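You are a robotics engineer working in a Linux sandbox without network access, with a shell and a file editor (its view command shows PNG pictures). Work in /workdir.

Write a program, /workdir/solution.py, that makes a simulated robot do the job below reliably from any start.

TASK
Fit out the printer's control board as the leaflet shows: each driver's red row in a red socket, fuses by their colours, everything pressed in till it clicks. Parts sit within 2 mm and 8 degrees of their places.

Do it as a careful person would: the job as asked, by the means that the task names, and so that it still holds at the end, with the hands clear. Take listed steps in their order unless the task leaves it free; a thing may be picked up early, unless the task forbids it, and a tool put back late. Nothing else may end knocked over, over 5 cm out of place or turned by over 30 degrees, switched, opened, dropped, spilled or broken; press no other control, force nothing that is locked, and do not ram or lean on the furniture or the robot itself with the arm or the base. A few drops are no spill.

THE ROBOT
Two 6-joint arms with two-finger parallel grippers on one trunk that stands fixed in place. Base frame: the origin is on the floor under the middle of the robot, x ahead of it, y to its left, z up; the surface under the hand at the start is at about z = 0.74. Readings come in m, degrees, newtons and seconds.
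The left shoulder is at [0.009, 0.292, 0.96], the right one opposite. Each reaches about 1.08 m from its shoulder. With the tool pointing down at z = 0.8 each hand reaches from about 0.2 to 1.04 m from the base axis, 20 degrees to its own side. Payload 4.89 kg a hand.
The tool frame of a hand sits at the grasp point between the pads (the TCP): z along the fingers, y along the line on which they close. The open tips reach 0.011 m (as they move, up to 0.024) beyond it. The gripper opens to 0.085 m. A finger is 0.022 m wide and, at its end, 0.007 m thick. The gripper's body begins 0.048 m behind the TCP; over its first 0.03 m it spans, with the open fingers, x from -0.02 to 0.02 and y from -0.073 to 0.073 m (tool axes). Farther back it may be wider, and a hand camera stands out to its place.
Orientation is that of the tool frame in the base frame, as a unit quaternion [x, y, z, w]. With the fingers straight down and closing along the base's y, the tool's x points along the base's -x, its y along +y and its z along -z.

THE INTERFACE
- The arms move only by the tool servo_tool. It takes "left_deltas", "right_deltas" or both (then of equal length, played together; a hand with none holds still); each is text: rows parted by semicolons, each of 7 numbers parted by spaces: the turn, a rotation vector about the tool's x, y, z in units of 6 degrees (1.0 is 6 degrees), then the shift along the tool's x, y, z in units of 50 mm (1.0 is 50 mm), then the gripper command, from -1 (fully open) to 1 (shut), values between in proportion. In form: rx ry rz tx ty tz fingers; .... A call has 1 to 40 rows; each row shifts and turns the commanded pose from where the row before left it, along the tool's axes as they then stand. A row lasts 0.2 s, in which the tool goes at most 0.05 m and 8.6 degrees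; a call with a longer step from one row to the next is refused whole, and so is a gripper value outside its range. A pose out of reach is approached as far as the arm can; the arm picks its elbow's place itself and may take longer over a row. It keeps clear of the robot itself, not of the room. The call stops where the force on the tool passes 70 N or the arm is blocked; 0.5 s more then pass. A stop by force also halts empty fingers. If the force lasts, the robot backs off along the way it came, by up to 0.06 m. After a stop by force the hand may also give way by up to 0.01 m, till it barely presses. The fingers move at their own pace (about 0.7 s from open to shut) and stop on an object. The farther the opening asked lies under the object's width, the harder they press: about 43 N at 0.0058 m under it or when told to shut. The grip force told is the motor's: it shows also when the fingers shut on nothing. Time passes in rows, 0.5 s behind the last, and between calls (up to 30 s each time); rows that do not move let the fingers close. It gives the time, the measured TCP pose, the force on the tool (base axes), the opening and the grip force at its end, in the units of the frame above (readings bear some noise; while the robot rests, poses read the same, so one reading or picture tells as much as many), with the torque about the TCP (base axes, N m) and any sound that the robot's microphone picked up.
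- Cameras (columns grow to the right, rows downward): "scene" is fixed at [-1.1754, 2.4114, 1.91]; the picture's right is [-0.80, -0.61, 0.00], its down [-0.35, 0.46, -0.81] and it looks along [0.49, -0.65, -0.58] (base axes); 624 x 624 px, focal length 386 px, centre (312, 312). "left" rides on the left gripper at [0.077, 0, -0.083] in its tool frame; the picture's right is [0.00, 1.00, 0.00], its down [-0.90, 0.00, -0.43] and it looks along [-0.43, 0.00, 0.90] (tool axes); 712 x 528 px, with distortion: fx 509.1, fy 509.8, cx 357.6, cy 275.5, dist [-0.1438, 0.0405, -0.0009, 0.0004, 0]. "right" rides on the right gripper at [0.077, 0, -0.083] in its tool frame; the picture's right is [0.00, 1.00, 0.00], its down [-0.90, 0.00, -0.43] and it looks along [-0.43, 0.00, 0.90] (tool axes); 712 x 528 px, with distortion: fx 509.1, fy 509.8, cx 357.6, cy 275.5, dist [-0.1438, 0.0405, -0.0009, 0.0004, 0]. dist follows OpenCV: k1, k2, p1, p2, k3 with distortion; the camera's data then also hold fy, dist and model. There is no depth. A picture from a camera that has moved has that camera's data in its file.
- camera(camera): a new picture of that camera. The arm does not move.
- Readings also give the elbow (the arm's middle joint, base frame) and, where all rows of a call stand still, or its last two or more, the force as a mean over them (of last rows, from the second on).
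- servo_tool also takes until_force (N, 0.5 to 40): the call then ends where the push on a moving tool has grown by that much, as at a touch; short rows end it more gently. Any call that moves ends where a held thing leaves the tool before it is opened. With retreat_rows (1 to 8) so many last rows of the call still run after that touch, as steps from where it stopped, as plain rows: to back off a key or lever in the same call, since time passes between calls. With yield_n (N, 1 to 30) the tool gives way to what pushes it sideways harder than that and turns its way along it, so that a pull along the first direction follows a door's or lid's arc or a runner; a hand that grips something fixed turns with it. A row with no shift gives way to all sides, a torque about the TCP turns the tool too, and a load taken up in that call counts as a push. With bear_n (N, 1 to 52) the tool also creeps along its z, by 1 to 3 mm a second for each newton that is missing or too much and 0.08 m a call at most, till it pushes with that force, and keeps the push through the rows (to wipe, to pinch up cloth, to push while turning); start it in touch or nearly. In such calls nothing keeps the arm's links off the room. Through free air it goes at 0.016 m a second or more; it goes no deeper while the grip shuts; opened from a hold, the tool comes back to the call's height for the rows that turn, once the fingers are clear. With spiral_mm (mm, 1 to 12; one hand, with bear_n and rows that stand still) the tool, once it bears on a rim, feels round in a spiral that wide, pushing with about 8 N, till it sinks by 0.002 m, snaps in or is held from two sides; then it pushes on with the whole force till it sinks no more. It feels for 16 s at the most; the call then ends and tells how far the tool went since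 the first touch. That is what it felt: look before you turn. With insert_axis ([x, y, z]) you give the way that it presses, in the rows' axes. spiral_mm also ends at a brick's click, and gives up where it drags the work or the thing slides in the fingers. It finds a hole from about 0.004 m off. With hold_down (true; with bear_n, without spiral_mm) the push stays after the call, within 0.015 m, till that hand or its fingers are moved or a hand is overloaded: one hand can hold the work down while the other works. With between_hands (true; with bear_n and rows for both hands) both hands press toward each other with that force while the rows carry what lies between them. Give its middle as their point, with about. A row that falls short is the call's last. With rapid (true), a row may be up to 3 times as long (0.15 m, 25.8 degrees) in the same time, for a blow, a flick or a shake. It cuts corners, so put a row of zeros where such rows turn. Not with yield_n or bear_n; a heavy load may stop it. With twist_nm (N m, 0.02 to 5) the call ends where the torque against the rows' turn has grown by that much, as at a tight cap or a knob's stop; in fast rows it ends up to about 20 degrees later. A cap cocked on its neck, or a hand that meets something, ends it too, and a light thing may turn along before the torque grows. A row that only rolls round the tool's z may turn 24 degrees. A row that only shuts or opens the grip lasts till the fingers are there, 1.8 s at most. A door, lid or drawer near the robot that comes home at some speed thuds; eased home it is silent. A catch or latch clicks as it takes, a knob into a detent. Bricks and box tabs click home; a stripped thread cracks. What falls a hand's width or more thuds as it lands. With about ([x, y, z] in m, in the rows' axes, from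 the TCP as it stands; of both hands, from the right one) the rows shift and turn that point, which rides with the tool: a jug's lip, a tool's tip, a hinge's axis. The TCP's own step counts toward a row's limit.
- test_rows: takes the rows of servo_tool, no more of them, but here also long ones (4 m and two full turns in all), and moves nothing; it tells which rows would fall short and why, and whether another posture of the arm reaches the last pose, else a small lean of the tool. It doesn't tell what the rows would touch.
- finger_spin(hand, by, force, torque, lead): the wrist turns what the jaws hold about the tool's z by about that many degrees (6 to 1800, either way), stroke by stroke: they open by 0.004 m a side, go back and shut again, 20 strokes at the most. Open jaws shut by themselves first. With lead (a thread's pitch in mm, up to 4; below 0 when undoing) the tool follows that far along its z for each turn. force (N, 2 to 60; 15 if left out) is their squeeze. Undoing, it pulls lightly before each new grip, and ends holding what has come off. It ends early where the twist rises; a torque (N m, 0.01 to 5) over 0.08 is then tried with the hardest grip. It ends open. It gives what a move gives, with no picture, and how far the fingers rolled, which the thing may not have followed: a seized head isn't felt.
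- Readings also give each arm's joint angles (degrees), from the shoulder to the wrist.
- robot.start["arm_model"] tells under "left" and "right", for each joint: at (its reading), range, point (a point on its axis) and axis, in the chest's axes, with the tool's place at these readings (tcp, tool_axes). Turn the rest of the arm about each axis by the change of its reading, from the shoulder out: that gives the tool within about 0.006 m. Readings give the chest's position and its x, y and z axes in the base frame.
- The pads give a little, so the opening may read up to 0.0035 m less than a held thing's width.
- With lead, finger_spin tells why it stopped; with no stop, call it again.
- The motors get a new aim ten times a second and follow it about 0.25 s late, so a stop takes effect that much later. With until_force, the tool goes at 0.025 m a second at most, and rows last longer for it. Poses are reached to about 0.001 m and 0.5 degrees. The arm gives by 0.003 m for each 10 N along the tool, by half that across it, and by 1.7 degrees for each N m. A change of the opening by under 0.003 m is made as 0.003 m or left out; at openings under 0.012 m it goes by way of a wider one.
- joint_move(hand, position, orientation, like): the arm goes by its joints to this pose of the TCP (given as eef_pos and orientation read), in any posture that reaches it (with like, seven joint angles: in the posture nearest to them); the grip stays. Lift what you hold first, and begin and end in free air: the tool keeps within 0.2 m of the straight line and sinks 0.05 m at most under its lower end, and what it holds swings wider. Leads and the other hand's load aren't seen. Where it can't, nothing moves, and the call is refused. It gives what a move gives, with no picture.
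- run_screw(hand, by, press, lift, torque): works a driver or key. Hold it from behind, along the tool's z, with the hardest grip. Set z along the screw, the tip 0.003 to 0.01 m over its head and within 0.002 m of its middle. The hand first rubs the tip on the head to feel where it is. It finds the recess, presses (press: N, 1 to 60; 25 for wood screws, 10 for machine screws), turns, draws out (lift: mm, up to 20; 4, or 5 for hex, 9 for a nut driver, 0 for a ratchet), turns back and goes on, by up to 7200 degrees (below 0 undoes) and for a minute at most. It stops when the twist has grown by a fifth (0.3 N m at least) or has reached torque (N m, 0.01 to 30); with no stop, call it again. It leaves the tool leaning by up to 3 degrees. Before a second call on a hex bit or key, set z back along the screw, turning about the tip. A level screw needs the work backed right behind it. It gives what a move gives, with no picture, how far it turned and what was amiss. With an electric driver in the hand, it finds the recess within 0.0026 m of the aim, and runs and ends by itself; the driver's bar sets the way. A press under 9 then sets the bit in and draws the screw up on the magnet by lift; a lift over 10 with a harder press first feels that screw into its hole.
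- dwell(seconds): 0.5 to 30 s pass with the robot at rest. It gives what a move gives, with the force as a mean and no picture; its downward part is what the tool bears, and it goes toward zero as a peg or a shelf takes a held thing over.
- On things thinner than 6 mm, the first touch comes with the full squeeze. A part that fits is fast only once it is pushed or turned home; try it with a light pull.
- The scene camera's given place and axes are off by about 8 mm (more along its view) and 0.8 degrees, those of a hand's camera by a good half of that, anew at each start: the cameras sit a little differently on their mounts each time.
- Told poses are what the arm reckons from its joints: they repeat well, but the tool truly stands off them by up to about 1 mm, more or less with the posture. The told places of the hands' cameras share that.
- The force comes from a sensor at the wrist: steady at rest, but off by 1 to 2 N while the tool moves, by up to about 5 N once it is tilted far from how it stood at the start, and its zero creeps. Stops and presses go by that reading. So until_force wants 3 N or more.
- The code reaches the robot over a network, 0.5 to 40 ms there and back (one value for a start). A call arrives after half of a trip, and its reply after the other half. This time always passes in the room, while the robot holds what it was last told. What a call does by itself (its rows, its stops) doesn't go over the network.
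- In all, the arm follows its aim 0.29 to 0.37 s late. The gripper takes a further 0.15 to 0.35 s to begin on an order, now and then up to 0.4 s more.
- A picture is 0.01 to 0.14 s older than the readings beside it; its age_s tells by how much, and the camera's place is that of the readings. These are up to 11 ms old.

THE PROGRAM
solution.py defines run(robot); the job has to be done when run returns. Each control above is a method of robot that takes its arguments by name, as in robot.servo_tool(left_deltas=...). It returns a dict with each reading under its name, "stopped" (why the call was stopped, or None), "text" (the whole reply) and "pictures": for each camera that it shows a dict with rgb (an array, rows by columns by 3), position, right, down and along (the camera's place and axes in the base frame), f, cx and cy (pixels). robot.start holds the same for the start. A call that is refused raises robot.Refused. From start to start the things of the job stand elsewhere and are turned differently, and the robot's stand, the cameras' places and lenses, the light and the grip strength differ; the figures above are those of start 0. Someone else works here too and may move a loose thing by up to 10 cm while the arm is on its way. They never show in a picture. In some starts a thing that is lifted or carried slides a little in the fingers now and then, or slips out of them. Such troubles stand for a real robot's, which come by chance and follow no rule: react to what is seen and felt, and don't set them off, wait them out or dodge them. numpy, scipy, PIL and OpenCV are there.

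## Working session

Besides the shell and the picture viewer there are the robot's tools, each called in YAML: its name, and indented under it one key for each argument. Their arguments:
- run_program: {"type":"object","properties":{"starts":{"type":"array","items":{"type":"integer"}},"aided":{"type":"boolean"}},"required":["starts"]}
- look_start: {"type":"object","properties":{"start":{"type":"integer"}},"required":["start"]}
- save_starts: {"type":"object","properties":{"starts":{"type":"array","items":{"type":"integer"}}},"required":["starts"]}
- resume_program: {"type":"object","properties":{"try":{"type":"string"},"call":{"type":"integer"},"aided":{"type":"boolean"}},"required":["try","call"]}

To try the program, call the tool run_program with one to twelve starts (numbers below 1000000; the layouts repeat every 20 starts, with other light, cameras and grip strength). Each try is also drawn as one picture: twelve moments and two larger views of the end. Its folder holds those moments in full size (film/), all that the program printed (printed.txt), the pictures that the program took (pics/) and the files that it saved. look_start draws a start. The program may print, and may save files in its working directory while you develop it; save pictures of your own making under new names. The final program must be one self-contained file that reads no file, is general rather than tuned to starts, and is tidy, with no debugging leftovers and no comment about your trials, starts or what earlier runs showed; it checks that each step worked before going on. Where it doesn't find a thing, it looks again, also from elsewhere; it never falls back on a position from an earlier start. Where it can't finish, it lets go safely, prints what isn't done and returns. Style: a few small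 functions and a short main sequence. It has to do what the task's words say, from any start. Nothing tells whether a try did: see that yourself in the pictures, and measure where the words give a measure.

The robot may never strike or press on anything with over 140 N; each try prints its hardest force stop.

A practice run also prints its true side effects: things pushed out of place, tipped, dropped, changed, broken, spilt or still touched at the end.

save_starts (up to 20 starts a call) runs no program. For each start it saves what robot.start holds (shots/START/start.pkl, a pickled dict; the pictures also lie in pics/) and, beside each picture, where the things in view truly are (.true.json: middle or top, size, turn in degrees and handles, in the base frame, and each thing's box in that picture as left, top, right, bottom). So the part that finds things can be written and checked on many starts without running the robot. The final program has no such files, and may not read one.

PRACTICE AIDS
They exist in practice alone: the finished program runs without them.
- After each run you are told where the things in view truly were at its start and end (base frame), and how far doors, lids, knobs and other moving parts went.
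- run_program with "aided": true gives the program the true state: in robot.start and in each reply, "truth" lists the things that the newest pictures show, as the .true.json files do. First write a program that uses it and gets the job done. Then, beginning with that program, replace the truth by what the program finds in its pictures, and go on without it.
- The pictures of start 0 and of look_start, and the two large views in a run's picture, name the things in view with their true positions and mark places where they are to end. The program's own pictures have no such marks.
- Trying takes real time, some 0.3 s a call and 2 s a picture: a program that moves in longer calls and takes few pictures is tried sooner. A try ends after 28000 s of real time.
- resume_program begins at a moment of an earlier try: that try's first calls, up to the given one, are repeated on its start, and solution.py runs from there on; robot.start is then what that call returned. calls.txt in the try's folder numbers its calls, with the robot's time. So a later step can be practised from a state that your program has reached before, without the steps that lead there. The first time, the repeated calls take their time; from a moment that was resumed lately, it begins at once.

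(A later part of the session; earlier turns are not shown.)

```bash
cd /workdir && sed -n 1,560p solution.py
```

```text
"""Fit out the printer's control board: drivers, fuses, relay, terminal plugs, fan mount.

One arm does the work. Its camera is calibrated on the board, and every thing is found by fitting a
box model to pictures. Lying parts go by way of a free spot near the table's edge, where the hand
has room to tilt and take them by their top end. Poses are 4x4 matrices, in metres, in the base frame.
"""
from contextlib import suppress
from copy import copy
from dataclasses import dataclass, replace
from functools import cache, cached_property, lru_cache
from itertools import combinations, product

import cv2
import numpy as np
from scipy.ndimage import maximum_filter1d
from scipy.optimize import least_squares
from scipy.spatial.distance import cdist
from scipy.spatial.transform import Rotation

MM = 0.001
DEGREES_MM = np.repeat([np.radians(1), MM], 3)
X, Y, Z = np.eye(3)
TABLE_Z = 0.74
SAFE_Z = TABLE_Z + 0.108


class Trouble(Exception):
    """A step that did not work out."""


# ---------------------------------------------------------------- geometry

def unit(v):
    return np.asarray(v, float) / np.linalg.norm(v, axis=-1, keepdims=True)


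def turn(axis, degrees):
    return Rotation.from_rotvec(unit(axis) * np.radians(degrees)).as_matrix()


def heading(degrees):
    return np.array([np.cos(np.radians(degrees)), np.sin(np.radians(degrees)), 0.0])


def bearing(v):
    return np.degrees(np.arctan2(v[1], v[0]))


def angle(a, b):
    return np.degrees(np.arccos(np.clip(unit(a) @ unit(b), -1, 1)))


def axes(z, x):
    """The rotation with this z axis whose x axis is nearest to x."""
    z = unit(z)
    x = unit(x - z * (x @ z))
    return np.c_[x, np.cross(z, x), z]


def pose(position=(0, 0, 0), rotation=np.eye(3)):
    T = np.eye(4)
    T[:3, :3], T[:3, 3] = rotation, position
    return T


def inverse(T):
    return pose(-T[:3, :3].T @ T[:3, 3], T[:3, :3].T)


def apply(T, points):
    return points @ T[:3, :3].T + T[:3, 3]


def shifted(T, shift):
    return pose(T[:3, 3] + shift, T[:3, :3])


def nudged(T, step, pivot):
    """T turned by the rotation vector step[:3] about the pivot and shifted by step[3:]."""
    R = Rotation.from_rotvec(step[:3]).as_matrix()
    return pose(pivot + step[3:] - R @ pivot, R) @ T


def step_to(A, B, pivot):
    """The step that nudges B to A."""
    change = A @ inverse(B)
    return np.r_[Rotation.from_matrix(change[:3, :3]).as_rotvec(), apply(change, pivot) - pivot]


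def distance(A, B):
    return np.linalg.norm(A[:3, 3] - B[:3, 3])


def swivel(A, B):
    """The angle between the orientations of two poses."""
    return np.degrees(np.arccos(np.clip((np.sum(A[:3, :3] * B[:3, :3]) - 1) / 2, -1, 1)))


def span(middle, size):
    return middle - size / 2, middle + size / 2


class Shape:
    """Boxes (material, x range, y range, z range in mm) in a thing's own frame."""

    def __init__(self, boxes):
        self.boxes = list(boxes)
        self.material = np.array([list(MATERIALS).index(box[0]) for box in self.boxes])
        ranges = np.sort([box[1:] for box in self.boxes], axis=2) * MM
        self.low, self.high = ranges[..., 0], ranges[..., 1]
        self.corners = np.array([corner for box in ranges for corner in product(*box)])
        self.middle = (self.low.min(0) + self.high.max(0)) / 2
        self.size = self.high.max(0) - self.low.min(0)
        self.radius = np.linalg.norm(self.corners - self.middle, axis=1).max()
        self.area = self.size.prod() / self.size.min() / MM ** 2

    @cached_property
    def outline(self):
        """Points along all box edges, and their directions."""
        points, directions = [], []
        for (low, high), axis in product(zip(self.low, self.high), range(3)):
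            count = int((high[axis] - low[axis]) / max(self.radius / 50, 0.7 * MM))
            steps = list(zip(low, high))
            steps[axis] = np.linspace(low[axis], high[axis], count + 2)[1:-1]
            points += product(*steps)
            directions += [np.eye(3)[axis]] * 4 * count
        return np.array(points), np.array(directions)

    @cached_property
    def cloud(self):
        """Points throughout the boxes, at most 15 mm apart."""
        return np.array([point for ends in zip(self.low, self.high)
                         for point in product(*(np.linspace(a, b, 2 + int((b - a) / 0.015)) for a, b in zip(*ends)))])


@dataclass(eq=False)
class Thing:
    """A shape at a pose."""
    shape: Shape
    pose: np.ndarray

    def at(self, T):
        return Thing(self.shape, T)

    def on(self, lines):
        """The thing with its middle where the lines (point, direction) cross. On a single line it keeps its height."""
        across = [(np.eye(3) - np.outer(way, way), point - self.middle) for point, way in lines]
        shift = np.linalg.solve(sum(A for A, _ in across) + 1e-4 * np.outer(Z, Z), sum(A @ gap for A, gap in across))
        return self.at(shifted(self.pose, shift))

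    @property
    def middle(self):
        return apply(self.pose, self.shape.middle)

    @property
    def reversed(self):
        return self.at(self.pose @ pose(rotation=turn(Z, 180)))

    @property
    def corners(self):
        return apply(self.pose, self.shape.corners)

    def cast(self, origin, rays):
        """Distance, material (0 for a miss) and face axis of each ray's first hit."""
        shape, towards = self.shape, self.middle - origin
        hits = np.zeros((3, len(rays)))
        hits[0] = np.inf
        close = towards @ towards - (rays @ towards) ** 2 < shape.radius ** 2
        start = apply(inverse(self.pose), origin)
        slope = (1 / (rays[close] @ self.pose[:3, :3] + 1e-12)).T.astype(np.float32)[:, None]
        a, b = ((side - start).T.astype(np.float32)[..., None] * slope for side in (shape.low, shape.high))
        entries = np.minimum(a, b)
        near, far = entries.max(0), np.maximum(a, b).min(0)
        near[(near > far) | (far < 0)] = np.inf
        box, ray = near.argmin(0), np.arange(near.shape[1])
        hits[:, close] = near[box, ray], shape.material[box] * np.isfinite(near[box, ray]), entries[:, box, ray].argmax(0)
        return hits

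    @cached_property
    def points(self):
        return np.r_[self.corners, apply(self.pose, self.shape.outline[0])]

    def clearance(self, points, most):
        """The distance to the nearest of the points, or most if that is less."""
        shape, local = self.shape, apply(inverse(self.pose), points)
        local = local[(np.abs(local - shape.middle) < shape.size / 2 + most).all(1), None]
        return np.linalg.norm(np.maximum(np.maximum(shape.low - local, local - shape.high), 0), axis=2).min(initial=most)

    def room(self, others, most):
        """The distance to the nearest of the other things, or most if that is less."""
        reaches = [(other, other.shape.radius + most) for other in others]
        near = [other for other, reach in reaches if self.clearance(other.middle[None], reach) < reach]
        pairs = [pair for other in near for pair in ((self, other), (other, self))]
        return min((a.clearance(b.points, most) for a, b in pairs), default=most)


# ---------------------------------------------------------------- the things

# Each material's colour relative to the table top, and how readily its pixels show each tint.
TINTS = ("pale", "dark", "red", "orange", "yellow", "green", "blue", "blank")
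MATERIALS = {
    "table": ((1.0, 1.0, 1.0), {"pale": 1}),
    "steel": ((1.0, 1.0, 1.0), {"pale": 1}),
    "white": ((1.2, 1.2, 1.2), {"pale": 1}),
    "grey": ((0.6, 0.6, 0.6), {"pale": 1, "dark": 0.3}),
    "black": ((0.25, 0.25, 0.25), {"dark": 1}),
    "red": ((1.0, 0.2, 0.2), {"red": 1}),
    "orange": ((1.2, 0.65, 0.15), {"orange": 1}),
    "yellow": ((1.2, 1.05, 0.2), {"yellow": 1}),
    "gold": ((1.0, 0.8, 0.35), {"yellow": 0.5, "orange": 0.5, "pale": 0.5, "dark": 0.1}),
    "pins": ((1.0, 0.9, 0.65), {"yellow": 0.5, "orange": 0.5, "pale": 0.8, "dark": 0.1, "red": 0.1}),
    "green": ((0.3, 0.8, 0.35), {"green": 1}),
    "pcb": ((0.2, 0.35, 0.25), {"green": 0.6, "dark": 0.2, "pale": 0.7}),
    "blue": ((0.2, 0.4, 0.9), {"blue": 1, "dark": 0.1}),
}
COLOURS = np.array([colour for colour, _ in MATERIALS.values()])
LOG_ODDS = np.log([[shown.get(tint, 0.04) for tint in TINTS] for _, shown in MATERIALS.values()])


class Part(Shape):
    """A part, upright as it sits on the board.

    It is first spotted as a patch of its colours. A keyed part fits only one way round. rests are the
    turns (axis, degrees) in which it can lie. handles are the ways to hold it: the axis along which the
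    jaws close, the height and the width there, and how low the fingertips may go if it is to be put in
    that way, all in mm.
    """

    def __init__(self, name, colours, keyed, boxes, rests, handles):
        super().__init__(boxes)
        self.name, self.colours, self.keyed, self.handles = name, colours, keyed, handles
        self.patch = max(np.sort(np.ptp(box[1:], axis=1))[1:].prod() for box in boxes if box[0] == colours[0])
        turns = [turn(*rest) for rest in rests]
        self.rests = [pose([*-(R @ self.middle)[:2], -(self.corners @ R[2]).min()], R) for R in turns]


DRIVER = Part(
    "driver", ("blue", "red"), True,
    [("white", span(0, 15.2), span(0, 20.3), (2.45, 4.05)), ("blue", span(0, 10), span(0, 14), (4.05, 17))]
    + [box for colour, x in (("red", -6.35), ("black", 6.35))
       for box in ((colour, span(x, 2.5), span(0, 20.3), (0, 2.45)), (colour, span(x, 2.5), span(0, 20.3), (4.05, 5)),
                   ("pins", span(x, 0.7), span(0, 18.8), (-6, 0)))],
    [(Y, 102), (Y, -102), (Y, 0), (X, 104), (X, -104), (X, 180)],
    [(Y, 10, 14, 5.7), (X, 10, 10, 5.7), (Y, 2.4, 20.3, None), (X, 2.4, 15.2, None), (Z, 5.5, 23, None)])
FUSES = [Part(
    f"{colour} fuse", (colour,), False,
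    [(colour, span(0, 4.8), span(0, 18.6), (0, 10.5)), (colour, span(0, 5.5), span(0, 19), (10.5, 12.6))]
    + [("steel", span(0, 0.7), span(y, 5.2), (-6.5, 0)) for y in (-4.65, 4.65)],
    [(Y, 88), (X, 90), (X, 180)],
    [(Y, 7, 19, 1.5), (X, 7, 5.5, 1.5), (Y, 7, 19, None), (Z, 3, 19.1, None)])
    for colour in ("red", "blue", "yellow")]
RELAY = Part(
    "relay", ("black",), False,
    [("black", span(0, 22), span(0, 15.5), (0, 24))]
    + [("gold", span(x, 0.8), span(0, 9.8), (-7.9, 0)) for x in (-4.55, 4.55)],
    [(X, 90), (Y, 90), (X, 180)],
    [(X, 14, 22, 2), (Y, 14, 15.6, 2), (X, 12, 22, None), (Y, 12, 15.6, None), (Z, 8, 32, None)])
PLUG = Part(
    "plug", ("green",), True,
    [("green", span(0, 20.4), span(0, 11.2), (8, 22)), ("green", span(0, 19), (-2, 4.5), (0, 8))]
    + [box for x in (-7.62, -2.54, 2.54, 7.62) for box in (("steel", span(x, 3.3), span(0.45, 3.3), (21.7, 22.1)),
                                                           ("black", span(x, 3.2), (-5.65, -4.6), (11, 15.5)))],
    [(X, 90), (X, -90), (X, 0), (Y, 90), (Y, -90), (X, 180)],
    [(Y, 18.5, 11.2, 14.6), (X, 14, 20.4, None), (Y, 14, 11.2, None), (Z, 11, 22, None)])
FAN_MOUNT = Part(
    "fan mount", ("black",), False,
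    [("orange", span(0, 147.2), span(0, 43.8), (0, 4.8)), ("black", span(0, 39.5), span(0, 39.5), (4.8, 14.6))]
    + [box for x in (-80, 80) for box in (("orange", span(x, 16.8), span(0, 4), (0, 7.7)),
                                          ("orange", span(x, 4), span(0, 16.8), (0, 7.7)))],
    [(X, 0)],
    [(Y, 9, 40, 5.8), (X, 9, 40, 5.8)])
PARTS = [FAN_MOUNT, PLUG, DRIVER, *FUSES, RELAY]

# The board's frame is in the middle of its top face: x along the row of drivers, y towards that row.
BOARD_HEIGHT = 53.7 * MM
DRIVER_X, FUSE_X, PLUG_X = (-56, -28, 0, 28, 56), (-74, -48, -22), (42, 72)
BOARD = Shape(
    [("steel", span(0, 200), span(0, 110), (-53.7, -5)),
     ("pcb", span(0, 180), span(0, 96), (-1.6, 0)),
     ("white", span(12, 18.2), span(-27, 18.2), (0, 8))]
    + [box for x in DRIVER_X for box in (("red", span(x - 6.35, 4.8), span(20, 23.2), (0, 8.5)),
                                         ("black", (x - 3.95, x + 8.75), span(20, 23.2), (0, 8.5)))]
    + [box for fuse, x in zip(FUSES, FUSE_X) for box in (("black", span(x, 6.4), span(-25, 22), (0, 9)),
                                                         (*fuse.colours, span(x, 16), span(-42.25, 7.6), (-1, 0.02)))]
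    + [box for x in PLUG_X for box in (("green", span(x, 23.8), span(-30.5, 11.8), (0, 9)),
                                       ("green", span(x, 23.8), (-26, -24.6), (9, 15)))]
    + [box for x in (-80, 80) for box in (("steel", span(x, 8), span(20, 8), (0, 33)),
                                          ("steel", span(x, 4.5), span(20, 4.5), (33, 39)))])

# The fuse rack as it looks, and as an obstacle: the fingers may come down on its thin plate as on the table.
RACK_Y = (-58, 0, 58)
RACK, FLAT_RACK = (Shape([("steel", span(0, 43.5), span(0, 167.6), (-1, plate))]
                         + [("grey", span(0, 12), span(y, 26), (0, 11)) for y in RACK_Y]) for plate in (2.5, 0))


@dataclass(frozen=True)
class Seat:
    """Where a part belongs on the board, how deep it goes in, and the shift that sets it on the rim instead, in mm."""
    part: Part
    place: tuple
    depth: float
    rim: tuple


# In the leaflet's order.
SEATS = ([Seat(DRIVER, (x, 20, 8.5), 6, (0, 5, 0)) for x in DRIVER_X]
         + [Seat(fuse, (x, -25, 9), 6.5, (0, 4.6, 0)) for fuse, x in zip(FUSES, FUSE_X)]
         + [Seat(RELAY, (12, -27, 8), 7.9, (3.3, 0, 0))]
         + [Seat(PLUG, (x, -32.15, 1), 8, (0, -4.2, 0)) for x in PLUG_X]
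         + [Seat(FAN_MOUNT, (0, 20, 33), 6, (5.5, 0, 0))])


def fingertip(gap):
    """How far the fingertips reach beyond the TCP: they swing on links as the jaws close."""
    return np.sqrt(0.05715 ** 2 - (gap / 2 - 0.0051) ** 2) - 0.0328


@cache
def hand_shape(half):
    """The gripper and its camera in the tool's frame, with the jaws half mm from the middle."""
    tip = fingertip(2 * half * MM) / MM
    links = (22, 7.5, 0, 20), (22, 13, 20, 38), (27, 27, 36, 50), (39, 36, 50, 75)
    fingers = [("black", span(0, width), (side * half, side * (half + thickness)), (tip - back, tip - front))
               for side in (-1, 1) for width, thickness, front, back in links]
    return Shape(fingers + [("black", span(0, 44), span(0, 2 * max(54, half + 36)), (-90, -48)),
                            ("black", span(0, 82), span(0, 84), (-200, -88)),
                            ("black", (-58, -27), span(0, 50), (-115, -71)),
                            ("black", (61, 101), span(0, 50), (-114, -73)),
                            ("black", (37, 101), span(0, 50), (-130, -110))])


def hand_at(tool, gap):
    return Thing(hand_shape(round(gap / MM * 2) / 4), tool)


# ---------------------------------------------------------------- pictures

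class View:
    """A hand camera's picture, placed by the arm's own reading. The correction of the mount is shared with the arm."""

    def __init__(self, picture, tool, lens, mount, gap):
        self.tool, self.told, self.mount = tool, tool @ lens, mount
        self.fingers = Thing(Shape(hand_at(self.tool, gap).shape.boxes[:8]), self.tool)
        self.matrix = np.array([[picture["f"], 0, picture["cx"]], [0, picture["fy"], picture["cy"]], [0, 0, 1]])
        self.dist = np.array(picture["dist"], float)
        rgb = cv2.GaussianBlur(picture["rgb"].astype(np.float32), (0, 0), 0.7)
        self.rgb = rgb / table_colour(rgb)
        self.tint = tints(self.rgb)
        self.bare = (self.tint == 0) & (self.rgb.min(2) > 0.84 * self.rgb.max(2))
        self.changed = None

    @cached_property
    def covered(self):
        """Where the fan mount's large orange plate shows."""
        plate = cv2.morphologyEx(np.uint8(self.tint == TINTS.index("orange")), cv2.MORPH_OPEN, np.ones((15, 15)))
        return cv2.dilate(plate, np.ones((9, 9)))

    @property
    def pixels(self):
        return np.stack(np.meshgrid(*map(np.arange, self.tint.shape[::-1])), -1)

    @property
    def camera(self):
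        return self.told @ mount_correction(*self.mount)

    def project(self, points):
        local = apply(inverse(self.camera), points)
        a, b = np.moveaxis(np.clip(local[..., :2] / np.maximum(local[..., 2:], 1e-3), -1.5, 1.5), -1, 0)
        k1, k2, p1, p2, k3 = self.dist
        r = a * a + b * b
        scale = 1 + r * (k1 + r * (k2 + r * k3))
        bent = np.stack([a * scale + 2 * p1 * a * b + p2 * (r + 2 * a * a),
                         b * scale + 2 * p2 * a * b + p1 * (r + 2 * b * b)], -1)
        return bent * self.matrix.diagonal()[:2] + self.matrix[:2, 2]

    def rays(self, pixels):
        flat = cv2.undistortPoints(np.reshape(pixels, (-1, 1, 2)).astype(float), self.matrix, self.dist)[:, 0]
        return unit(np.c_[flat, np.ones(len(flat))] @ self.camera[:3, :3].T)

    def on_level(self, pixels, z):
        origin, rays = self.camera[:3, 3], self.rays(pixels).reshape(*np.shape(pixels)[:-1], 3)
        return origin + rays * (z - origin[2]) / np.minimum(rays[..., 2:], -0.05)

    def range(self, points):
        return np.linalg.norm(points - self.camera[:3, 3], axis=-1)

    def across(self, point, size):
        """How many pixels a length covers at that point."""
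        return size * self.matrix[0, 0] / self.range(point)

    def inside(self, pixels, margin=0):
        return ((pixels >= margin) & (pixels <= np.array(self.tint.shape[::-1]) - 1 - margin)).all(-1)

    def cast(self, scene, rays):
        """Distance, material and face axis where the rays first meet the fingers or a thing of the scene."""
        hits = np.array([thing.cast(self.camera[:3, 3], rays) for thing in (self.fingers, *scene)])
        depth, material, face = hits[hits[:, 0].argmin(0), :, np.arange(len(rays))].T
        return depth, material.astype(int), face

    def sees(self, points, scene, margin=0):
        depth = self.cast(scene, unit(points - self.camera[:3, 3]))[0]
        return self.inside(self.project(points), margin) & (depth > self.range(points) - 0.2 * MM)


@lru_cache(16)
def mount_correction(*step):
    return nudged(np.eye(4), np.array(step), np.zeros(3))


def table_colour(rgb):
    """The commonest colour among the picture's brighter, greyish pixels."""
    pixels = rgb[::4, ::4].reshape(-1, 3) + 1
    pixels = pixels[pixels.min(1) > 0.7 * pixels.max(1)]
    pixels = pixels[pixels.mean(1) > 0.55 * np.percentile(pixels.mean(1), 85)]
    return np.median(pixels, 0)


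def tints(rgb):
    """Each pixel's index into TINTS."""
    hue, saturation, value = cv2.split(cv2.cvtColor(rgb, cv2.COLOR_RGB2HSV))
    coloured = (saturation > 0.22) & (saturation * value > 0.09)
    by_hue = np.array([2, 3, 4, 5, 6, 2])[np.digitize(hue, [15, 38, 75, 180, 290])]
    return np.where(coloured, by_hue, value < 0.42).astype(np.uint8)


def sample(image, pixels, method=cv2.INTER_LINEAR):
    pixels = pixels.astype(np.float32)
    return cv2.remap(image, pixels[..., 0], pixels[..., 1], method, borderMode=cv2.BORDER_REPLICATE)


def find_edges(view, thing, reach, scene):
    """For the thing's visible edge points: the points, picture normals, best pixels nearby, contrasts."""
    own, directions = thing.shape.outline
    keep = view.sees(apply(thing.pose, own), [thing, *scene], reach + 2)
    if not keep.any():
        return np.zeros((0, 3)), np.zeros((0, 2)), np.zeros((0, 2)), np.zeros(0)
    own, points = own[keep], apply(thing.pose, own[keep])
    pixels = view.project(points)
    along = view.project(points + 0.1 * MM * directions[keep] @ thing.pose[:3, :3].T) - pixels
    normals = unit(along[:, ::-1] * (1, -1) + 1e-9)
    (_, behind, face), (_, ahead, other_face) = (view.cast([thing, *scene], view.rays(pixels + side * normals))
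                                                 for side in (-1, 1))
    keep = (behind != ahead) | ((face != other_face) & (behind > 0))
    if not isinstance(thing.shape, Part):
        keep &= sample(view.covered, pixels[None])[0] == 0
    for side in (-4, 4):
        keep &= view.cast(scene, view.rays(pixels + side * normals))[0] > view.range(points) + 2 * MM
    change = COLOURS[ahead] - COLOURS[behind]
    plain = np.linalg.norm(change, axis=1) < 0.2
    change = unit(np.where(plain[:, None], 1.0, change - 0.5 * change.mean(1, keepdims=True)))

    offsets = np.arange(-reach - 1, reach + 1.1, 0.5)
    profiles = sample(view.rgb, pixels[:, None] + offsets[:, None] * normals[:, None])
    slopes = np.einsum("nsc,nc->ns", profiles[:, 4:] - profiles[:, :-4], change)
    offset, contrast = peaks(np.where(plain[:, None], 0.6 * np.abs(slopes), slopes), offsets[2:-2])
    return own[keep], normals[keep], (pixels + offset[:, None] * normals)[keep], contrast[keep]


def peaks(curves, offsets):
    """Place and height of each curve's best peak, preferring those near offset 0."""
    rows, last = np.arange(len(curves)), len(offsets) - 2
    best = np.clip((curves * np.exp(-0.5 * (offsets / offsets[-1]) ** 2)).argmax(1), 1, last)
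    best = np.clip(best + curves[rows[:, None], best[:, None] + (-1, 0, 1)].argmax(1) - 1, 1, last)
    before, peak, after = (curves[rows, best + k] for k in (-1, 0, 1))
    between = np.clip(0.5 * (after - before) / np.maximum(2 * peak - before - after, 1e-6), -1, 1)
    return offsets[best] + between * (offsets[1] - offsets[0]), np.maximum(peak, 0) * (peak >= np.maximum(before, after))


def solve(views, edges, thing, start, freedom, tolerance, frame):
    """The thing, moved to lay its edge points on their pixels to within about tolerance pixels.

    freedom is how far it is likely to be turned about the frame's x, y, z (degrees) and shifted along
    them (mm) from the start.
    """
    scales = freedom * DEGREES_MM
    weights = np.clip(np.concatenate([found[3] for found in edges]) / 0.25, 0, 0.5)

    def place(values):
        step = values * scales
        return nudged(start.pose, np.r_[frame @ step[:3], frame @ step[3:]], start.middle)

    def misses(values):
        T = place(values)
        errors = np.concatenate([((view.project(apply(T, points)) - pixels) * normals).sum(1)
                                 for view, (points, normals, pixels, _) in zip(views, edges)]) / tolerance
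        return np.r_[weights * np.sign(errors) * np.sqrt(np.log1p(errors ** 2)), values]

    so_far = (step_to(thing.pose, start.pose, start.middle).reshape(2, 3) @ frame).ravel() / scales
    found = least_squares(lambda change: misses(so_far + change), 0 * so_far, method="lm", ftol=1e-4, max_nfev=200)
    return thing.at(place(so_far + found.x))


def fit(views, start, freedom, scene=(), reaches=(8, 5, 3, 2), frame=np.eye(3)):
    """The thing, moved till its edges lie on the pictures' edges, searching ever fewer pixels away."""
    thing = start
    for reach in reaches:
        edges = [find_edges(view, thing, reach, scene) for view in views]
        thing = solve(views, edges, thing, start, freedom, reach / 4, frame)
    return thing


def edge_support(views, thing, scene=()):
    """From 0 to 1: how clearly the pictures show the thing's edges where they ought to be."""
    support = [np.zeros(10)]
    for view in views:
        points, _, pixels, contrast = find_edges(view, thing, 2, scene)
        misses = np.linalg.norm(view.project(apply(thing.pose, points)) - pixels, axis=1)
        support.append(np.clip(contrast / 0.1, 0, 1) * np.exp(-0.5 * misses ** 2))
    return np.concatenate(support).mean()


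def changes(view, board, earlier, earlier_board):
    """Where a view of the board differs from an earlier one from the same side by more than a shadow would."""
    points = apply(earlier_board.pose @ inverse(board.pose), view.on_level(view.pixels, board.pose[2, 3] + 6 * MM))
    now, then = (np.log(cv2.blur(rgb, (3, 3)) + 0.06) for rgb in (view.rgb, sample(earlier.rgb, earlier.project(points))))
    differences = []
    for shift in product((-1, 0, 1), repeat=2):
        ratio = now - np.roll(then, shift, (0, 1))
        differences.append(np.linalg.norm(ratio - np.clip(ratio.mean(2, keepdims=True), -0.3, 0.1), axis=2))
    return np.float32(np.clip(np.min(differences, axis=0) / 0.15 - 0.5, 0, 1))


def pixel_grid(view, point, radius, cell, scene):
    """Rays through a square grid around the point, and there each material's log odds against the background."""
    steps = np.arange(-radius, radius + 1) * cell
    pixels = np.stack(np.meshgrid(steps, steps), -1) + view.project(point)
    rays = view.rays(pixels)
    depth, background, _ = (values.reshape(pixels.shape[:2]) for values in view.cast(scene, rays))
    shown = np.array([sample(view.tint, pixels + cell * np.array(spot), cv2.INTER_NEAREST)
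                      for spot in product((-0.25, 0.25), repeat=2)])
    usual = LOG_ODDS[background, shown] if view.changed is None else 1 - 4 * sample(view.changed, pixels)
    evidence = (LOG_ODDS[:, shown] - usual).mean(1)
    return rays.reshape(*depth.shape, 3), np.float32(evidence * (view.inside(pixels) & (depth > view.range(point))))


def colour_support(views, thing, scene=()):
    """How well the thing explains the colours: log odds summed over its area in square mm, mean of the views."""
    total = 0.0
    for view in views:
        cell = thing.shape.radius / 24
        rays, evidence = pixel_grid(view, thing.middle, 24, view.across(thing.middle, cell), scene)
        material = thing.cast(view.camera[:3, 3], rays.reshape(-1, 3))[1].astype(int)
        hit = np.flatnonzero(material)
        total += evidence.reshape(len(evidence), -1)[material[hit], hit].sum() * (cell / MM) ** 2
    return total / len(views)


def search(views, shape, rests, spot, step, scene=()):
    """The shape in each rest and turn about the vertical where it best fits the colours near the spot, best first.

    The spot is near the shape's middle. With one view the shape stays at the height of the rest.
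    """
    size, guesses = max(16, int(shape.radius / (4 * MM))), []
    slack = size * 2 // 3
    grids = [(view.camera[:3, 3], *pixel_grid(view, spot, size + slack, view.across(spot, shape.radius) / size, scene))
             for view in views]
    for rest, yaw in product(rests, range(0, 360, step)):
        thing, total, lines = Thing(shape, pose(rotation=turn(Z, yaw)) @ rest), 0, []
        for eye, rays, evidence in grids:
            window = rays[slack:-slack, slack:-slack]
```

```bash
cd /workdir && sed -n 561,1130p solution.py
```

```text
            material = thing.on([(eye, window[size, size])]).cast(eye, window.reshape(-1, 3))[1].reshape(window.shape[:2])
            scores = sum(cv2.matchTemplate(evidence[m], np.float32(material == m), cv2.TM_CCORR)
                         for m in set(shape.material))
            _, score, _, (column, row) = cv2.minMaxLoc(scores)
            total += score
            lines.append((eye, rays[row + size, column + size]))
        guesses.append((total, thing.on(lines)))
    return [thing for _, thing in sorted(guesses, key=lambda guess: -guess[0])]


def spots(view, part, level):
    """The middles, on that level, of the patches of about the part's size that have changed, or else have its tints."""
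    own = [LOG_ODDS[list(MATERIALS).index(colour)].argmax() for colour in part.colours]
    mask = np.isin(view.tint, own) if view.changed is None else view.changed > 0.5
    mask = cv2.morphologyEx(np.uint8(mask), cv2.MORPH_CLOSE, np.ones((3, 3)))
    _, _, stats, centres = cv2.connectedComponentsWithStats(cv2.morphologyEx(mask, cv2.MORPH_OPEN, np.ones((3, 3))))
    return [spot for area, spot in zip(stats[1:, 4], view.on_level(centres, level)[1:])
            if 0.22 * part.patch < area / view.across(spot, MM) ** 2 < 2.5 * part.area]


def distinct(guesses, count):
    """The first few guesses that are turned differently."""
    kept = []
    for guess in guesses:
        if len(kept) < count and all(swivel(guess.pose, other.pose) > 30 for other in kept):
            kept.append(guess)
    return kept


def find_board(view, shape):
    """The board as one picture shows it at one of its greenest places, or None."""
    green = cv2.blur(np.float32(view.tint == TINTS.index("green")), (121, 121))
    rests = [pose((TABLE_Z + BOARD_HEIGHT) * Z)]
    for _ in range(3):
        pixel = cv2.minMaxLoc(green)[3]
        spot = view.on_level(pixel, TABLE_Z + BOARD_HEIGHT / 2)
        spot = search([view], shape, rests, spot, 8)[0].middle
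        guesses = distinct(search([view], shape, rests, spot, 4), 2)
        boards = [fit([view], guess, (0.3, 0.3, 5, 8, 8, 8), reaches=(16, 12, 8, 5, 3, 2)) for guess in guesses]
        board = max(boards, key=lambda board: edge_support([view], board))
        if edge_support([view], board) > 0.45 and colour_support([view], board) > 3000:
            return board
        cv2.circle(green, pixel, 130, 0, cv2.FILLED)
    return None


def levelled(board):
    """The board standing squarely on the table."""
    return board.at(pose([*board.pose[:2, 3], TABLE_Z + BOARD_HEIGHT], axes(Z, board.pose[:3, 0])))


def between_fingers(view):
    """The point midway between the fingertips as the picture shows it, in the camera's frame."""
    tips, bare = Thing(Shape(view.fingers.shape.boxes[::4]), view.tool), copy(view)
    bare.fingers = tips.at(shifted(view.tool, Z))
    seen = fit([bare], tips, (0.1, 0.1, 0.5, 1.5, 2, 1.5), reaches=(14, 10, 6, 3, 2), frame=view.tool[:3, :3])
    return apply(inverse(view.camera), seen.middle)


def agree(sightings):
    """The one board that all (view, board in the camera's frame) sightings show once the mount is corrected, or None.

    The arm errs a little in each view. The second round also makes the fingers appear in the middle of the hand.
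    """
    first, mount = sightings[0][0], sightings[0][0].mount
    start = levelled(Thing(BOARD, first.camera @ sightings[0][1]))

    def place(values):
        mount[:] = values[:6] * (0.5, 0.5, 0.5, 4, 4, 4) * DEGREES_MM
        return nudged(start.pose, np.r_[0, 0, values[6:], 0] * DEGREES_MM, start.middle)

    def misses(values, fingers):
        T = place(values)
        steps = [step_to(view.camera @ seen, T, T[:3, 3]) / DEGREES_MM for view, seen in sightings]
        aside = apply(inverse(first.tool) @ first.camera, fingers)[:, 1] / (0.1 * MM)
        return np.r_[np.ravel(steps / np.array([0.5, 0.5, 0.1, 0.6, 0.6, 0.6])), values[:6], aside]

    found = least_squares(misses, np.zeros(9), args=[np.zeros((0, 3))])
    if np.abs(found.fun).max() > 4.5:
        mount[:] = 0
        return None
    place(found.x)
    fingers = np.median([between_fingers(view) for view, _ in sightings], axis=0, keepdims=True)
    return start.at(place(least_squares(misses, found.x, args=[fingers]).x))


# ---------------------------------------------------------------- the table

class Table:
    """The table top with the leaflet. Its frame lies on the front edge, with x pointing away from the robot."""
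    DEPTH, CELL, CLUTTER_HEIGHT = 0.52, 2 * MM, 0.065

    def __init__(self, views, board):
        centre, steps = np.r_[board.middle[:2], TABLE_Z], np.arange(-0.5, 0.5, 4 * MM)
        cells = plane(steps, steps)
        pale = np.sign(mosaic(views, centre + cells, [board], lambda view: view.bare - 0.5))
        edges = []
        for yaw in bearing(centre) + np.arange(-50, 50, 0.5):
            profile = np.histogram(cells @ heading(yaw), steps[steps < 0], weights=pale)[0]
            rise = np.correlate(profile, np.repeat([-1, 1], 4))
            edges.append((rise.max(), yaw, steps[rise.argmax() + 4]))
        _, self.yaw, offset = max(edges)
        self.pose = pose(centre + offset * heading(self.yaw), turn(Z, self.yaw))
        front = apply(inverse(self.pose), centre + cells[pale > 0])
        front = front[np.abs(front[:, 0] - 0.03) < 0.02]
        if len(front) < 100:
            raise Trouble("the table's edge is not to be seen")
        self.ends = np.percentile(front[:, 1], [0.5, 99.5])
        self.cells = apply(self.pose, plane(np.arange(0, self.DEPTH, self.CELL), np.arange(-0.5, 0.5, self.CELL)))
        self.free = np.ones(self.cells.shape[:2])
        self.leaflet = self.find_leaflet(views, board)

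    def stencil(self, image, stripes, yaws):
        """For each yaw, (score, pose) where all stripes(across, along in mm) match the cells' image, best first."""
        steps, guesses = np.arange(-115, 116) * self.CELL, []
        for yaw in yaws:
            across, along, _ = np.moveaxis(plane(steps, steps) @ turn(Z, yaw) / MM, -1, 0)
            matches = [cv2.filter2D(image, -1, stripe, borderType=cv2.BORDER_CONSTANT)
                       for stripe in stripes(across, along)]
            _, score, _, (column, row) = cv2.minMaxLoc(np.sqrt(np.maximum(matches, 0)).sum(0))
            guesses.append((score, pose(self.cells[row, column], turn(Z, self.yaw + yaw))))
        return sorted(guesses, key=lambda guess: -guess[0])

    def find_leaflet(self, views, board):
        """The leaflet's leaning face, known by the dark line at its foot. Unseen, it may be anywhere along the back."""
        def line(across, along):
            return [np.select([np.abs(along) < 210, np.abs(along) < 225], [1, -3])
                    * np.select([np.abs(across) < 2, (np.abs(across + 8) < 4) & (np.abs(along) < 210)], [1, -0.5])]

        dark = mosaic(views, self.cells, [board], lambda view: np.minimum(10 * darkness(view, 9), 1))
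        dark[:int(0.3 / self.CELL)] = 0
        (score, foot), width = self.stencil(dark, line, np.arange(-25, 25, 0.5))[0], 430
        if score < 12:
            foot, width = self.pose @ pose(max(0.41, apply(inverse(self.pose), board.corners)[:, 0].max()) * X), 4000
        return Thing(Shape([("white", (0, 2), span(0, width), (0, 297))]), foot @ pose(rotation=turn(Y, 25)))

    def blank_floor(self, views):
        """Blank out what the views show beyond the front edge: the floor has the tints of several parts."""
        for view in views:
            depth = apply(inverse(self.pose), view.on_level(view.pixels, TABLE_Z))[..., 0]
            view.tint[depth < 2 * MM] = TINTS.index("blank")

    def holds(self, point):
        depth, side, _ = apply(inverse(self.pose), point)
        return 0 < depth < self.DEPTH and abs(side) < 0.5

    def map_clutter(self, views, scene):
        """Note the large coloured patches that no known thing accounts for."""
        coloured = np.uint8(mosaic(views, self.cells, scene, lambda view: view.tint > 1) > 0.6)
        clutter = cv2.morphologyEx(coloured, cv2.MORPH_OPEN, np.ones((7, 7)))
        self.free = np.minimum(cv2.distanceTransform(1 - clutter, cv2.DIST_L2, 3) * self.CELL, 1)

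    def overhang(self, points):
        """How far each point is out over the floor. Beyond its ends the table may have neighbours."""
        depth, side, _ = apply(inverse(self.pose), points).T
        return np.minimum(-depth, np.minimum(side - self.ends[0], self.ends[1] - side) - 0.015)

    def clearance(self, points):
        """How far the points keep from the table, its neighbours and the leaflet."""
        from_top = np.maximum(points[:, 2] - TABLE_Z, self.overhang(points) - 5 * MM)
        return min(from_top.min(), -self.under_leaflet(points).max())

    def under_leaflet(self, points):
        """How far each point would have to rise to be clear of the leaflet."""
        behind, side, _ = apply(inverse(self.leaflet.pose), points).T
        return np.minimum(2.4 * (behind + 5 * MM), 4 * (self.leaflet.shape.size[1] / 2 + 5 * MM - np.abs(side)))

    def cell(self, points):
        """The rows and columns of the cells under the points."""
        depth, side, _ = apply(inverse(self.pose), points).T
        return tuple(np.clip(np.c_[depth, side + 0.5] // self.CELL, 0, np.array(self.free.shape) - 1).astype(int).T)

    def intrusion(self, points, margin):
        """How far the points dip below the top of any clutter within that margin of them."""
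        return (TABLE_Z + self.CLUTTER_HEIGHT - points[self.free[self.cell(points)] < margin, 2]).max(initial=0)

    @lru_cache(1)
    def relief(self, *scene):
        """For each cell, the top of the highest thing within 12 mm of it."""
        tops = np.float32(TABLE_Z + self.CLUTTER_HEIGHT * (self.free < 0.02))
        for box in np.concatenate([thing.corners for thing in scene]).reshape(-1, 8, 3):
            outline = cv2.convexHull(np.int32(np.column_stack(self.cell(box)[::-1])))
            tops = np.maximum(tops, cv2.fillConvexPoly(np.zeros_like(tops), outline, box[:, 2].max()))
        return cv2.dilate(tops, cv2.getStructuringElement(cv2.MORPH_ELLIPSE, (13, 13)))


def plane(xs, ys):
    return np.stack(np.broadcast_arrays(xs[:, None], ys, 0.0), -1)


def mosaic(views, cells, scene, image):
    """The mean of image(view) at each cell over the views that see it, and 0 where none does."""
    seen = np.array([view.sees(cells.reshape(-1, 3), scene).reshape(cells.shape[:2]) for view in views])
    values = [sample(np.float32(image(view)), view.project(cells)) for view in views]
    return (seen * values).sum(0) / np.maximum(seen.sum(0), 1)


def darkness(view, size):
    """From 0 to 1: how much darker than their surroundings the picture's features of under that many pixels are."""
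    grey = view.rgb.mean(2) + 1e-3
    return 1 - grey / cv2.morphologyEx(grey, cv2.MORPH_CLOSE, np.ones((size, size)))


def find_rack(views, table, scene):
    """The fuse rack, known by its three dark holders in a row, or None."""
    def holders(across, along):
        return [(np.abs(across) < 5) * np.select([np.abs(along - y) < 13, np.abs(along - y) < 26], [1.0, -1.0])
                for y in RACK_Y]

    dark = mosaic(views, table.cells + 0.01 * Z, scene, lambda view: np.minimum(darkness(view, 25), 0.5))
    dark = dark * (table.free > 0.04)
    guesses = distinct([Thing(RACK, T) for _, T in table.stencil(dark, holders, range(0, 180, 3))], 5)
    racks = [fit(views, guess, (0.01, 0.01, 2, 2, 2, 0.01), scene, (4, 3, 2)) for guess in guesses]
    rack = max(racks, key=lambda rack: edge_support(views, rack, scene))
    return Thing(FLAT_RACK, rack.pose) if edge_support(views, rack, scene) > 0.19 else None


def likeness(views, thing, scene):
    """How well the thing explains the pictures: 1 or more for the right part at the right pose."""
    return edge_support(views, thing, scene) + 0.15 * min(colour_support(views, thing, scene) / thing.shape.area, 4.5)


def reversal(views, thing, scene):
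    """How much better a keyed part fits the other way round. The two look so alike that each view may shift them."""
    def score(guess):
        return np.mean([likeness([view], fit([view], guess, (0.01, 0.01, 0.5, 1, 1, 0.01), scene, (6, 4, 3, 2)), scene)
                        for view in views])

    return score(thing.reversed) - score(thing) if thing.shape.keyed else 0


def settle(views, guesses, freedom, scene, reaches=(8, 5, 3, 2)):
    """(likeness, thing) for the guess that fits the views best, or (0, None) if none fits."""
    things = [fit(views, guess, freedom, scene, reaches) for guess in guesses]
    found = [(likeness(views, thing, scene), thing) for thing in things if edge_support(views, thing, scene) > 0.42]
    score, best = max(found, key=lambda pair: pair[0], default=(0, None))
    return score, best.reversed if best and reversal(views, best, scene) > 0.03 else best


def resting(view, part, spot, scene):
    """Likely poses for a part that rests on the table near the spot."""
    rests = [shifted(rest, TABLE_Z * Z) for rest in part.rests]
    guesses = distinct(search([view], part, rests, spot, 4 if part is FAN_MOUNT else 15, scene), 8)
    return [guess for guess in guesses if colour_support([view], guess, scene) > 0.1 * part.area]


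def askew(views, part, spot, scene):
    """(likeness, thing) for a part that lies near the spot at any height and in any attitude."""
    large, views = part is FAN_MOUNT, views[:1] + [view for view in views[1:] if view.inside(view.project(spot), 25)]
    ups = [up for up in product(range(-2, 3), repeat=3) if max(np.abs(up)) == 2 and (up[2] == 2 or not large)]
    rests = [pose(spot - R @ part.middle, R) for R in (axes(up, np.array([0.3, 0.5, 0.8])).T for up in ups)]
    guesses, best = distinct(search(views, part, rests, spot, 4 if large else 15, scene), 12), (0, None)
    for nearer in (0, 10 * MM * unit(views[0].camera[:3, 3] - spot)):
        if best[0] < 0.8:
            moved = [guess.at(shifted(guess.pose, nearer)) for guess in guesses]
            found = settle(views, moved, (10, 10, 10, 3, 3, 3), scene, (16, 12) * large + (8, 5, 3, 2))
            best = max(best, found, key=lambda pair: pair[0])
    return best


def apart(point, things):
    return all(np.hypot(*(point - thing.middle)[:2]) > 0.013 for thing in things)


def find_parts(views, table, scene, wanted):
    """The wanted parts that the pictures show best, and others that they only hint at, likeliest first."""
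    found, things, hints = [], [], []
    for part, view in product(PARTS, views):
        for spot in spots(view, part, TABLE_Z + 7 * MM) if part in wanted else ():
            new = apart(spot, [thing for score, thing in found if score > 1])
            if new and table.holds(spot) and view.sees(spot[None], scene, 12)[0]:
                guesses = resting(view, part, spot, scene)
                found.append(settle([view], guesses, (1, 1, 10, 2, 2, 0.5), scene, (5, 3, 2)))
                found += [(likeness([view], guess, scene) - 2, guess) for guess in guesses[:1]]
< truncated lines 275-297 >
...t.start["arm_model"][side]
        points, sideways = np.array(model["point"]), np.array(model["axis"][1])
        self.base = points[0] + robot.start["chest position"]
        self.upper, self.fore = (np.linalg.norm(np.cross(points[k] - points[j], sideways)) for j, k in ((1, 3), (3, 4)))
        self.offset = (points[5] - points[0]) @ sideways
        self.hand = (model["tcp"] - points[5]) @ model["tool_axes"][2]
        self.wrist = (points[6] - points[5]) @ model["axis"][5] * -np.sign(self.offset)
        self.limits = np.array(model["range"])[[0, 1, 3, 4, 5, 6]]

    def read(self, reply):
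        self.reply = reply
        self.clicked |= any(sound in str(reply.get("heard")) for sound in ("snap", "click"))
        self.tool = pose(reply[f"{self.side}_eef_pos"], Rotation.from_quat(reply[f"{self.side}_orientation"]).as_matrix())
        self.gap, self.force = reply[f"{self.side}_finger_gap"], np.array(reply[f"{self.side}_force"])

    def posture(self, T):
        """For a tool pose: joint angles (elbow up), the wrist's housings, the forearm's axis, and the reach to spare."""
        along = T[:3, 2]
        centre = T[:3, 3] - self.hand * along - self.base
        swing = bearing(centre) - np.degrees(np.arcsin(np.clip(self.offset / np.hypot(*centre[:2]), -1, 1)))
        ahead, sideways = heading(swing), heading(swing + 90)
        link = unit(np.cross(along, sideways))
        wrist = centre - self.wrist * link - self.offset * sideways
        length = np.linalg.norm(wrist)
        cosine = (length ** 2 - self.upper ** 2 - self.fore ** 2) / (2 * self.upper * self.fore)
        elbow = np.arccos(np.clip(cosine, -1, 1))
        shoulder = (np.arctan2(wrist @ ahead, wrist[2])
                    - np.arctan2(self.fore * np.sin(elbow), self.upper + self.fore * np.cos(elbow)))
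        joints = np.degrees([np.radians(swing), shoulder, elbow, shoulder + elbow + np.arctan2(link[2], link @ ahead),
                             np.arccos(along @ sideways), np.arctan2(-link @ T[:3, 1], -link @ T[:3, 0])])
        forearm = np.sin(shoulder + elbow) * ahead + np.cos(shoulder + elbow) * Z
        housings = [wrist + 0.04 * forearm, wrist - 0.08 * self.offset * sideways, wrist + self.offset * sideways, centre]
        axis = wrist - np.arange(0, 0.25, 0.015)[:, None] * forearm
        return joints, self.base + housings, self.base + axis, self.upper + self.fore - length

    def bulk(self, T):
        """Points on balls that enclose the forearm's end and the wrist."""
        return (self.posture(T)[1][:, None] + 0.05 * self.BALL).reshape(-1, 3)

    def reaches(self, T, spare=4 * MM):
        """Whether the arm can take the pose, and open its fingers there without meeting its own forearm."""
        joints, _, forearm, left = self.posture(T)
        within = (joints > self.limits[:, 0] + (5, 5, -2, 5, 5, 3)) & (joints < self.limits[:, 1] - (5, 5, 15, 5, 5, 3))
        return (left > spare and within.all() and 22 < joints[4] < 158
                and Thing(self.OPEN_GRIPPER, T).clearance(forearm, 0.08) > 0.06 + spare)

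    def between(self, A, B, step):
        """Poses after A up to B on a straight line, rolling the way that the last joint can."""
        rolls = [self.posture(T)[0][5] for T in (A, B)]
        count = int(max(distance(A, B) / step, swivel(A, B) / 7.5, abs(rolls[1] - rolls[0]) / 19)) + 1
        while True:
            poses = []
            for t in np.arange(1, count + 1) / count:
                along = unit((1 - t) * A[:3, 2] + t * B[:3, 2])
                T = pose((1 - t) * A[:3, 3] + t * B[:3, 3], axes(along, np.cross(along, [0.3, 0.5, 0.8])))
                roll = self.posture(T)[0][5] - (1 - t) * rolls[0] - t * rolls[1]
                poses.append(T @ pose(rotation=turn(Z, roll)))
            if max(map(swivel, [A] + poses, poses)) < 8.3:
                return poses
            count = int(count * 1.15) + 1

    def play(self, poses, **options):
        """Lead the tool through closely spaced poses. Tells whether it got to the end."""
        while poses:
            rows, aim, poses = [], self.aim, self.between(self.aim, poses[0], 0.045) + poses[1:]
            for T in poses[:40]:
                T = shifted(T, (T - aim)[:3, 3].round(4) - (T - aim)[:3, 3])
                step, aim = inverse(aim) @ T, T
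                rows.append([*Rotation.from_matrix(step[:3, :3]).as_rotvec(degrees=True) / 6, *step[:3, 3] / 0.05,
                             np.clip(1 - self.opening / 0.0425, -1, 1)])
            text = "; ".join(" ".join(f"{value:.5f}" for value in row) for row in rows)
            try:
                self.read(self.robot.servo_tool(**{f"{self.side}_deltas": text}, **options))
            except self.robot.Refused as refusal:
                raise Trouble(f"a move was refused: {refusal}")
            self.aim = self.abreast(aim) if self.reply["stopped"] else aim
            if distance(self.aim, self.tool) > 2 * MM or swivel(self.aim, self.tool) > 1:
                self.aim = self.tool
            self.check_grip()
            if self.reply["stopped"]:
                return False
            poses = poses[40:]
        return True

    def abreast(self, T):
        """The pose, at the tool's height."""
        return shifted(T, (self.tool - T)[2, 3] * Z)

    def check_grip(self):
        if self.held and (self.gap < 2 * MM or "left the tool" in str(self.reply["stopped"])):
            self.held = None
            raise Trouble("it is not in the fingers")

    def move(self, target, step=0.03, **options):
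        return self.play(self.between(self.aim, target, step), **options)

    def bear(self, force, aside=np.zeros(3)):
        """Push straight down with that force and shift sideways. The aim stays below the tool by the arm's give."""
        aim = shifted(self.aim, aside * (1, 1, 0))
        self.play([aim] * 4, bear_n=force, insert_axis=[-float(value) for value in aim[2, :3]])
        self.aim = shifted(self.abreast(aim), -self.GIVE * force * Z)

    def jaws(self, opening):
        self.opening = opening
        self.play([self.aim])
        self.wait()

    def wait(self, seconds=0.5):
        self.read(self.robot.dwell(seconds=seconds))
        self.check_grip()

    def look(self):
        self.wait()
        picture = self.robot.camera(camera=self.side)["pictures"][self.side]
        return View(picture, self.tool, self.lens, self.mount, self.gap)


# ---------------------------------------------------------------- the bench

DOWN = axes(-Z, -X)


def righted(T, most=30):
    """The pose with the tool tilted by no more than that many degrees."""
    excess = angle(T[:3, 2], -Z) - most
    return pose(T[:3, 3], turn(np.cross(Z, T[:3, 2]), excess) @ T[:3, :3]) if excess > 0 else T


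class Bench:
    """The working arm, the seats that are still empty, and what is known of the table and the things on it."""

    def __init__(self, arm, board, seats):
        self.arm, self.board, self.seats = arm, board, seats
        self.table = self.rack = self.way_back = self.watched = None
        self.loose, self.hints, self.failures = [], [], []

    def scene(self, without=None):
        return [thing for thing in (self.board, self.rack, *self.loose) if thing and thing is not without]

    def lift(self, points, floor):
        """How far the points must rise to clear that height and the leaflet. Beyond the table's edge they may be lower."""
        if not self.table:
            return floor - points[:, 2].min()
        floor = floor - 4 * np.maximum(self.table.overhang(points) - 0.01, 0)
        return np.maximum(floor - points[:, 2], self.table.under_leaflet(points) + 0.01).max()

    def raised(self, T):
        """The pose at travelling height. An empty hand passes over everything, a part just clear of what is below."""
        arm = self.arm
        if not arm.held:
            return shifted(T, max(self.lift(np.r_[hand_at(T, 0.03).corners, arm.bulk(T)], SAFE_Z), 0) * Z)
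        hand, part = apply(T, hand_at(T, arm.gap).shape.cloud), apply(T @ arm.held.pose, arm.held.shape.cloud)
        points = np.r_[hand, part, arm.bulk(T)]
        return shifted(T, self.lift(points, self.table.relief(*self.scene())[self.table.cell(points)] + 0.01) * Z)

    def route(self, *stops):
        """Poses by way of the stops, each high enough for its neighbours too."""
        stops, step = [self.raised(T) for T in stops], 0.015 if self.arm.held else 0.028
        path = stops[:1] + [self.raised(T) for A, B in zip(stops, stops[1:]) for T in self.arm.between(A, B, step)]
        heights = maximum_filter1d([T[2, 3] for T in path], 3)
        return [shifted(T, (z - T[2, 3]) * Z) for T, z in zip(path, heights)] + stops[-1:]

    def routes(self, start, end):
        """Ways between two poses, best first. A tilted hand is righted on the spot, and parts go round the board."""
        arm, A, B = self.arm, righted(start), righted(end)
        found, way = [self.route(start, A, B, end)], arm.between(A, B, 0.01)
        for corner in apply(self.board.pose, np.array(list(product((-0.15, 0.15), (-0.105, 0.105), (0,))))):
            if arm.held and -self.table.overhang(corner[None])[0] > 0.05:
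                before, after = (np.linalg.norm(corner - T[:3, 3]) for T in (A, B))
                via = pose(corner, way[int(len(way) * before / (before + after))][:3, :3])
                found.append(self.route(start, A, via, B, end))
        yield from sorted(found, key=lambda path: sum((T[2, 3] - TABLE_Z) ** 2 for T in path))
        yield self.route(start, end)
        ahead = bearing((start + end)[:3, 3] / 2 - arm.base)
        yield self.route(start, pose([*(arm.base + 0.7 * heading(ahead))[:2], SAFE_Z + 0.04], turn(Z, ahead) @ DOWN), end)

    def travel(self, T):
        """Go up, and across to above the pose."""
        arm = self.arm
        for path in self.routes(arm.aim, T):
            if all(arm.reaches(P, 0) for P in path):
                break
        path = [P for A, B in zip([arm.aim] + path, path) for P in arm.between(A, B, 0.02 if arm.held else 0.03)]
        if not arm.play(path):
            raise Trouble(f"the way was blocked: {arm.reply['stopped']}")

    def look_from(self, target, options):
        """A view from the cheapest of the (cost, pose) options that the hand can take, if possible a clear one."""
        arm, around = self.arm, target + 0.012 * np.array([X, -X, Y, -Y])

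        def hidden(T):
            eye = apply(T, arm.lens[:3, 3])
            return target[2] < TABLE_Z + 0.03 and self.board.cast(eye, unit(around - eye))[1].any()

        for _, T in sorted(options, key=lambda option: option[0] + 100 * hidden(option[1])):
            if arm.reaches(T, 0.01) and self.lift(np.r_[hand_at(T, 0.085).corners, arm.bulk(T)], TABLE_Z) < -0.01:
                arm.opening = 0.085
                self.travel(T)
                return arm.look()
        raise Trouble("there is no view of the place")

    def look_at(self, target, away, earlier=(), lengthwise=np.zeros(3)):
        """A view of the target from about that far away: from above, or else unlike the earlier views."""
        arm, options = self.arm, []
        for yaw, pitch in product(range(0, 360, 15), range(-20, 51, 10)):
            R = turn(Z, yaw) @ turn(Y, pitch) @ DOWN
            line = R @ arm.lens[:3, :3] @ unit([0, -0.1, 1])
            T = pose(target - away * line - R @ arm.lens[:3, 3], R)
            T = shifted(T, line * distance(T, self.raised(T)) / line[2])
            news = [2 * min(angle(line, target - view.camera[:3, 3]), 35) + 0.4 * min(swivel(T, view.tool), 90)
                    for view in earlier]
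            crosswise = 30 * abs(heading(yaw) @ lengthwise)
            options.append((angle(line, -Z) + 0.15 * swivel(T, arm.aim) + crosswise - min(news, default=0), T))
        return self.look_from(target, options)

    def look_beside(self, view, target, sides):
        """A view from beside that one. The hand does not turn between them, so the arm errs alike."""
        places = view.tool[:3, 3] + view.range(target) * np.array([*sides, 0.3 * Y, -0.3 * Y]) @ view.camera[:3, :3].T
        return self.look_from(target, [(rank, pose(place, self.arm.aim[:3, :3])) for rank, place in enumerate(places)])

    def look_twice(self, target, away, earlier=()):
        view = self.look_at(target, away, earlier)
        return [view, self.look_beside(view, target, (0.45 * X, -0.45 * X))]


def choose_arm(robot, seats):
    """Look for the board with both hands. The nearer arm is to work, and the other makes room."""
    arms = [Arm(robot, side) for side in ("left", "right")]
    ahead = (arms[0].tool + arms[1].tool)[:3, 3] / 2 + 0.28 * X
    for aside, arm in product((0, -0.3, 0.3), arms):
        place = arm.aim[:3, 3]
        arm.move(pose(place, turn(Z, bearing(ahead + aside * Y - place)) @ turn(Y, -20) @ DOWN))
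        if board := find_board(arm.look(), BOARD):
            worker, idle = sorted(arms, key=lambda arm: np.linalg.norm(arm.base - board.middle))
            outward = 25 * np.sign(idle.base[1])
            idle.move(pose(idle.base + 0.45 * heading(outward) + 0.16 * Z, turn(Z, outward) @ DOWN))
            return Bench(worker, board, seats)
    raise Trouble("the board is not to be seen")


def calibrate(bench):
    """Correct the camera's mount so that four views from different sides agree about the board."""
    tried, sightings = [], []
    for _ in range(12):
        tried.append(bench.look_at(bench.board.pose[:3, 3], 0.25, tried))
        if board := find_board(tried[-1], BOARD):
            bench.board = board
            sightings.insert(0, (tried[-1], inverse(tried[-1].camera) @ board.pose))
            for others in combinations(sightings[1:], 3):
                if board := agree([sightings[0], *others]):
                    bench.board = board
                    return
    raise Trouble("the board does not show clearly")


def survey(bench, aside=0.0, deeper=0.0):
    """Map the table, and find the rack and the loose parts."""
    places = [(0.1, side) for side in (0.27, 0, -0.27)] + [(0.31 + deeper, side) for side in (-0.27, 0, 0.27)]
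    views = [bench.look_at(apply(bench.table.pose, np.array([depth, side + aside, 0])), 0.33) for depth, side in places]
    table = bench.table = Table(views, bench.board)
    table.blank_floor(views)
    scene = [bench.board, table.leaflet]
    bench.loose, bench.hints = find_parts(views, table, scene, [seat.part for seat in bench.seats])
    table.map_clutter(views, scene + bench.loose)
    bench.rack = find_rack(views, table, scene + bench.loose)


def find_table(bench):
    """Look along the robot's side of the board for the table's front edge."""
    centre = np.r_[bench.board.middle[:2], TABLE_Z]
    ahead, left = heading(bearing(centre)), heading(bearing(centre) + 90)
    views = [bench.look_at(centre - 0.2 * ahead + side * left, 0.36) for side in (0.15, -0.15)]
    bench.table = Table(views, bench.board)
```

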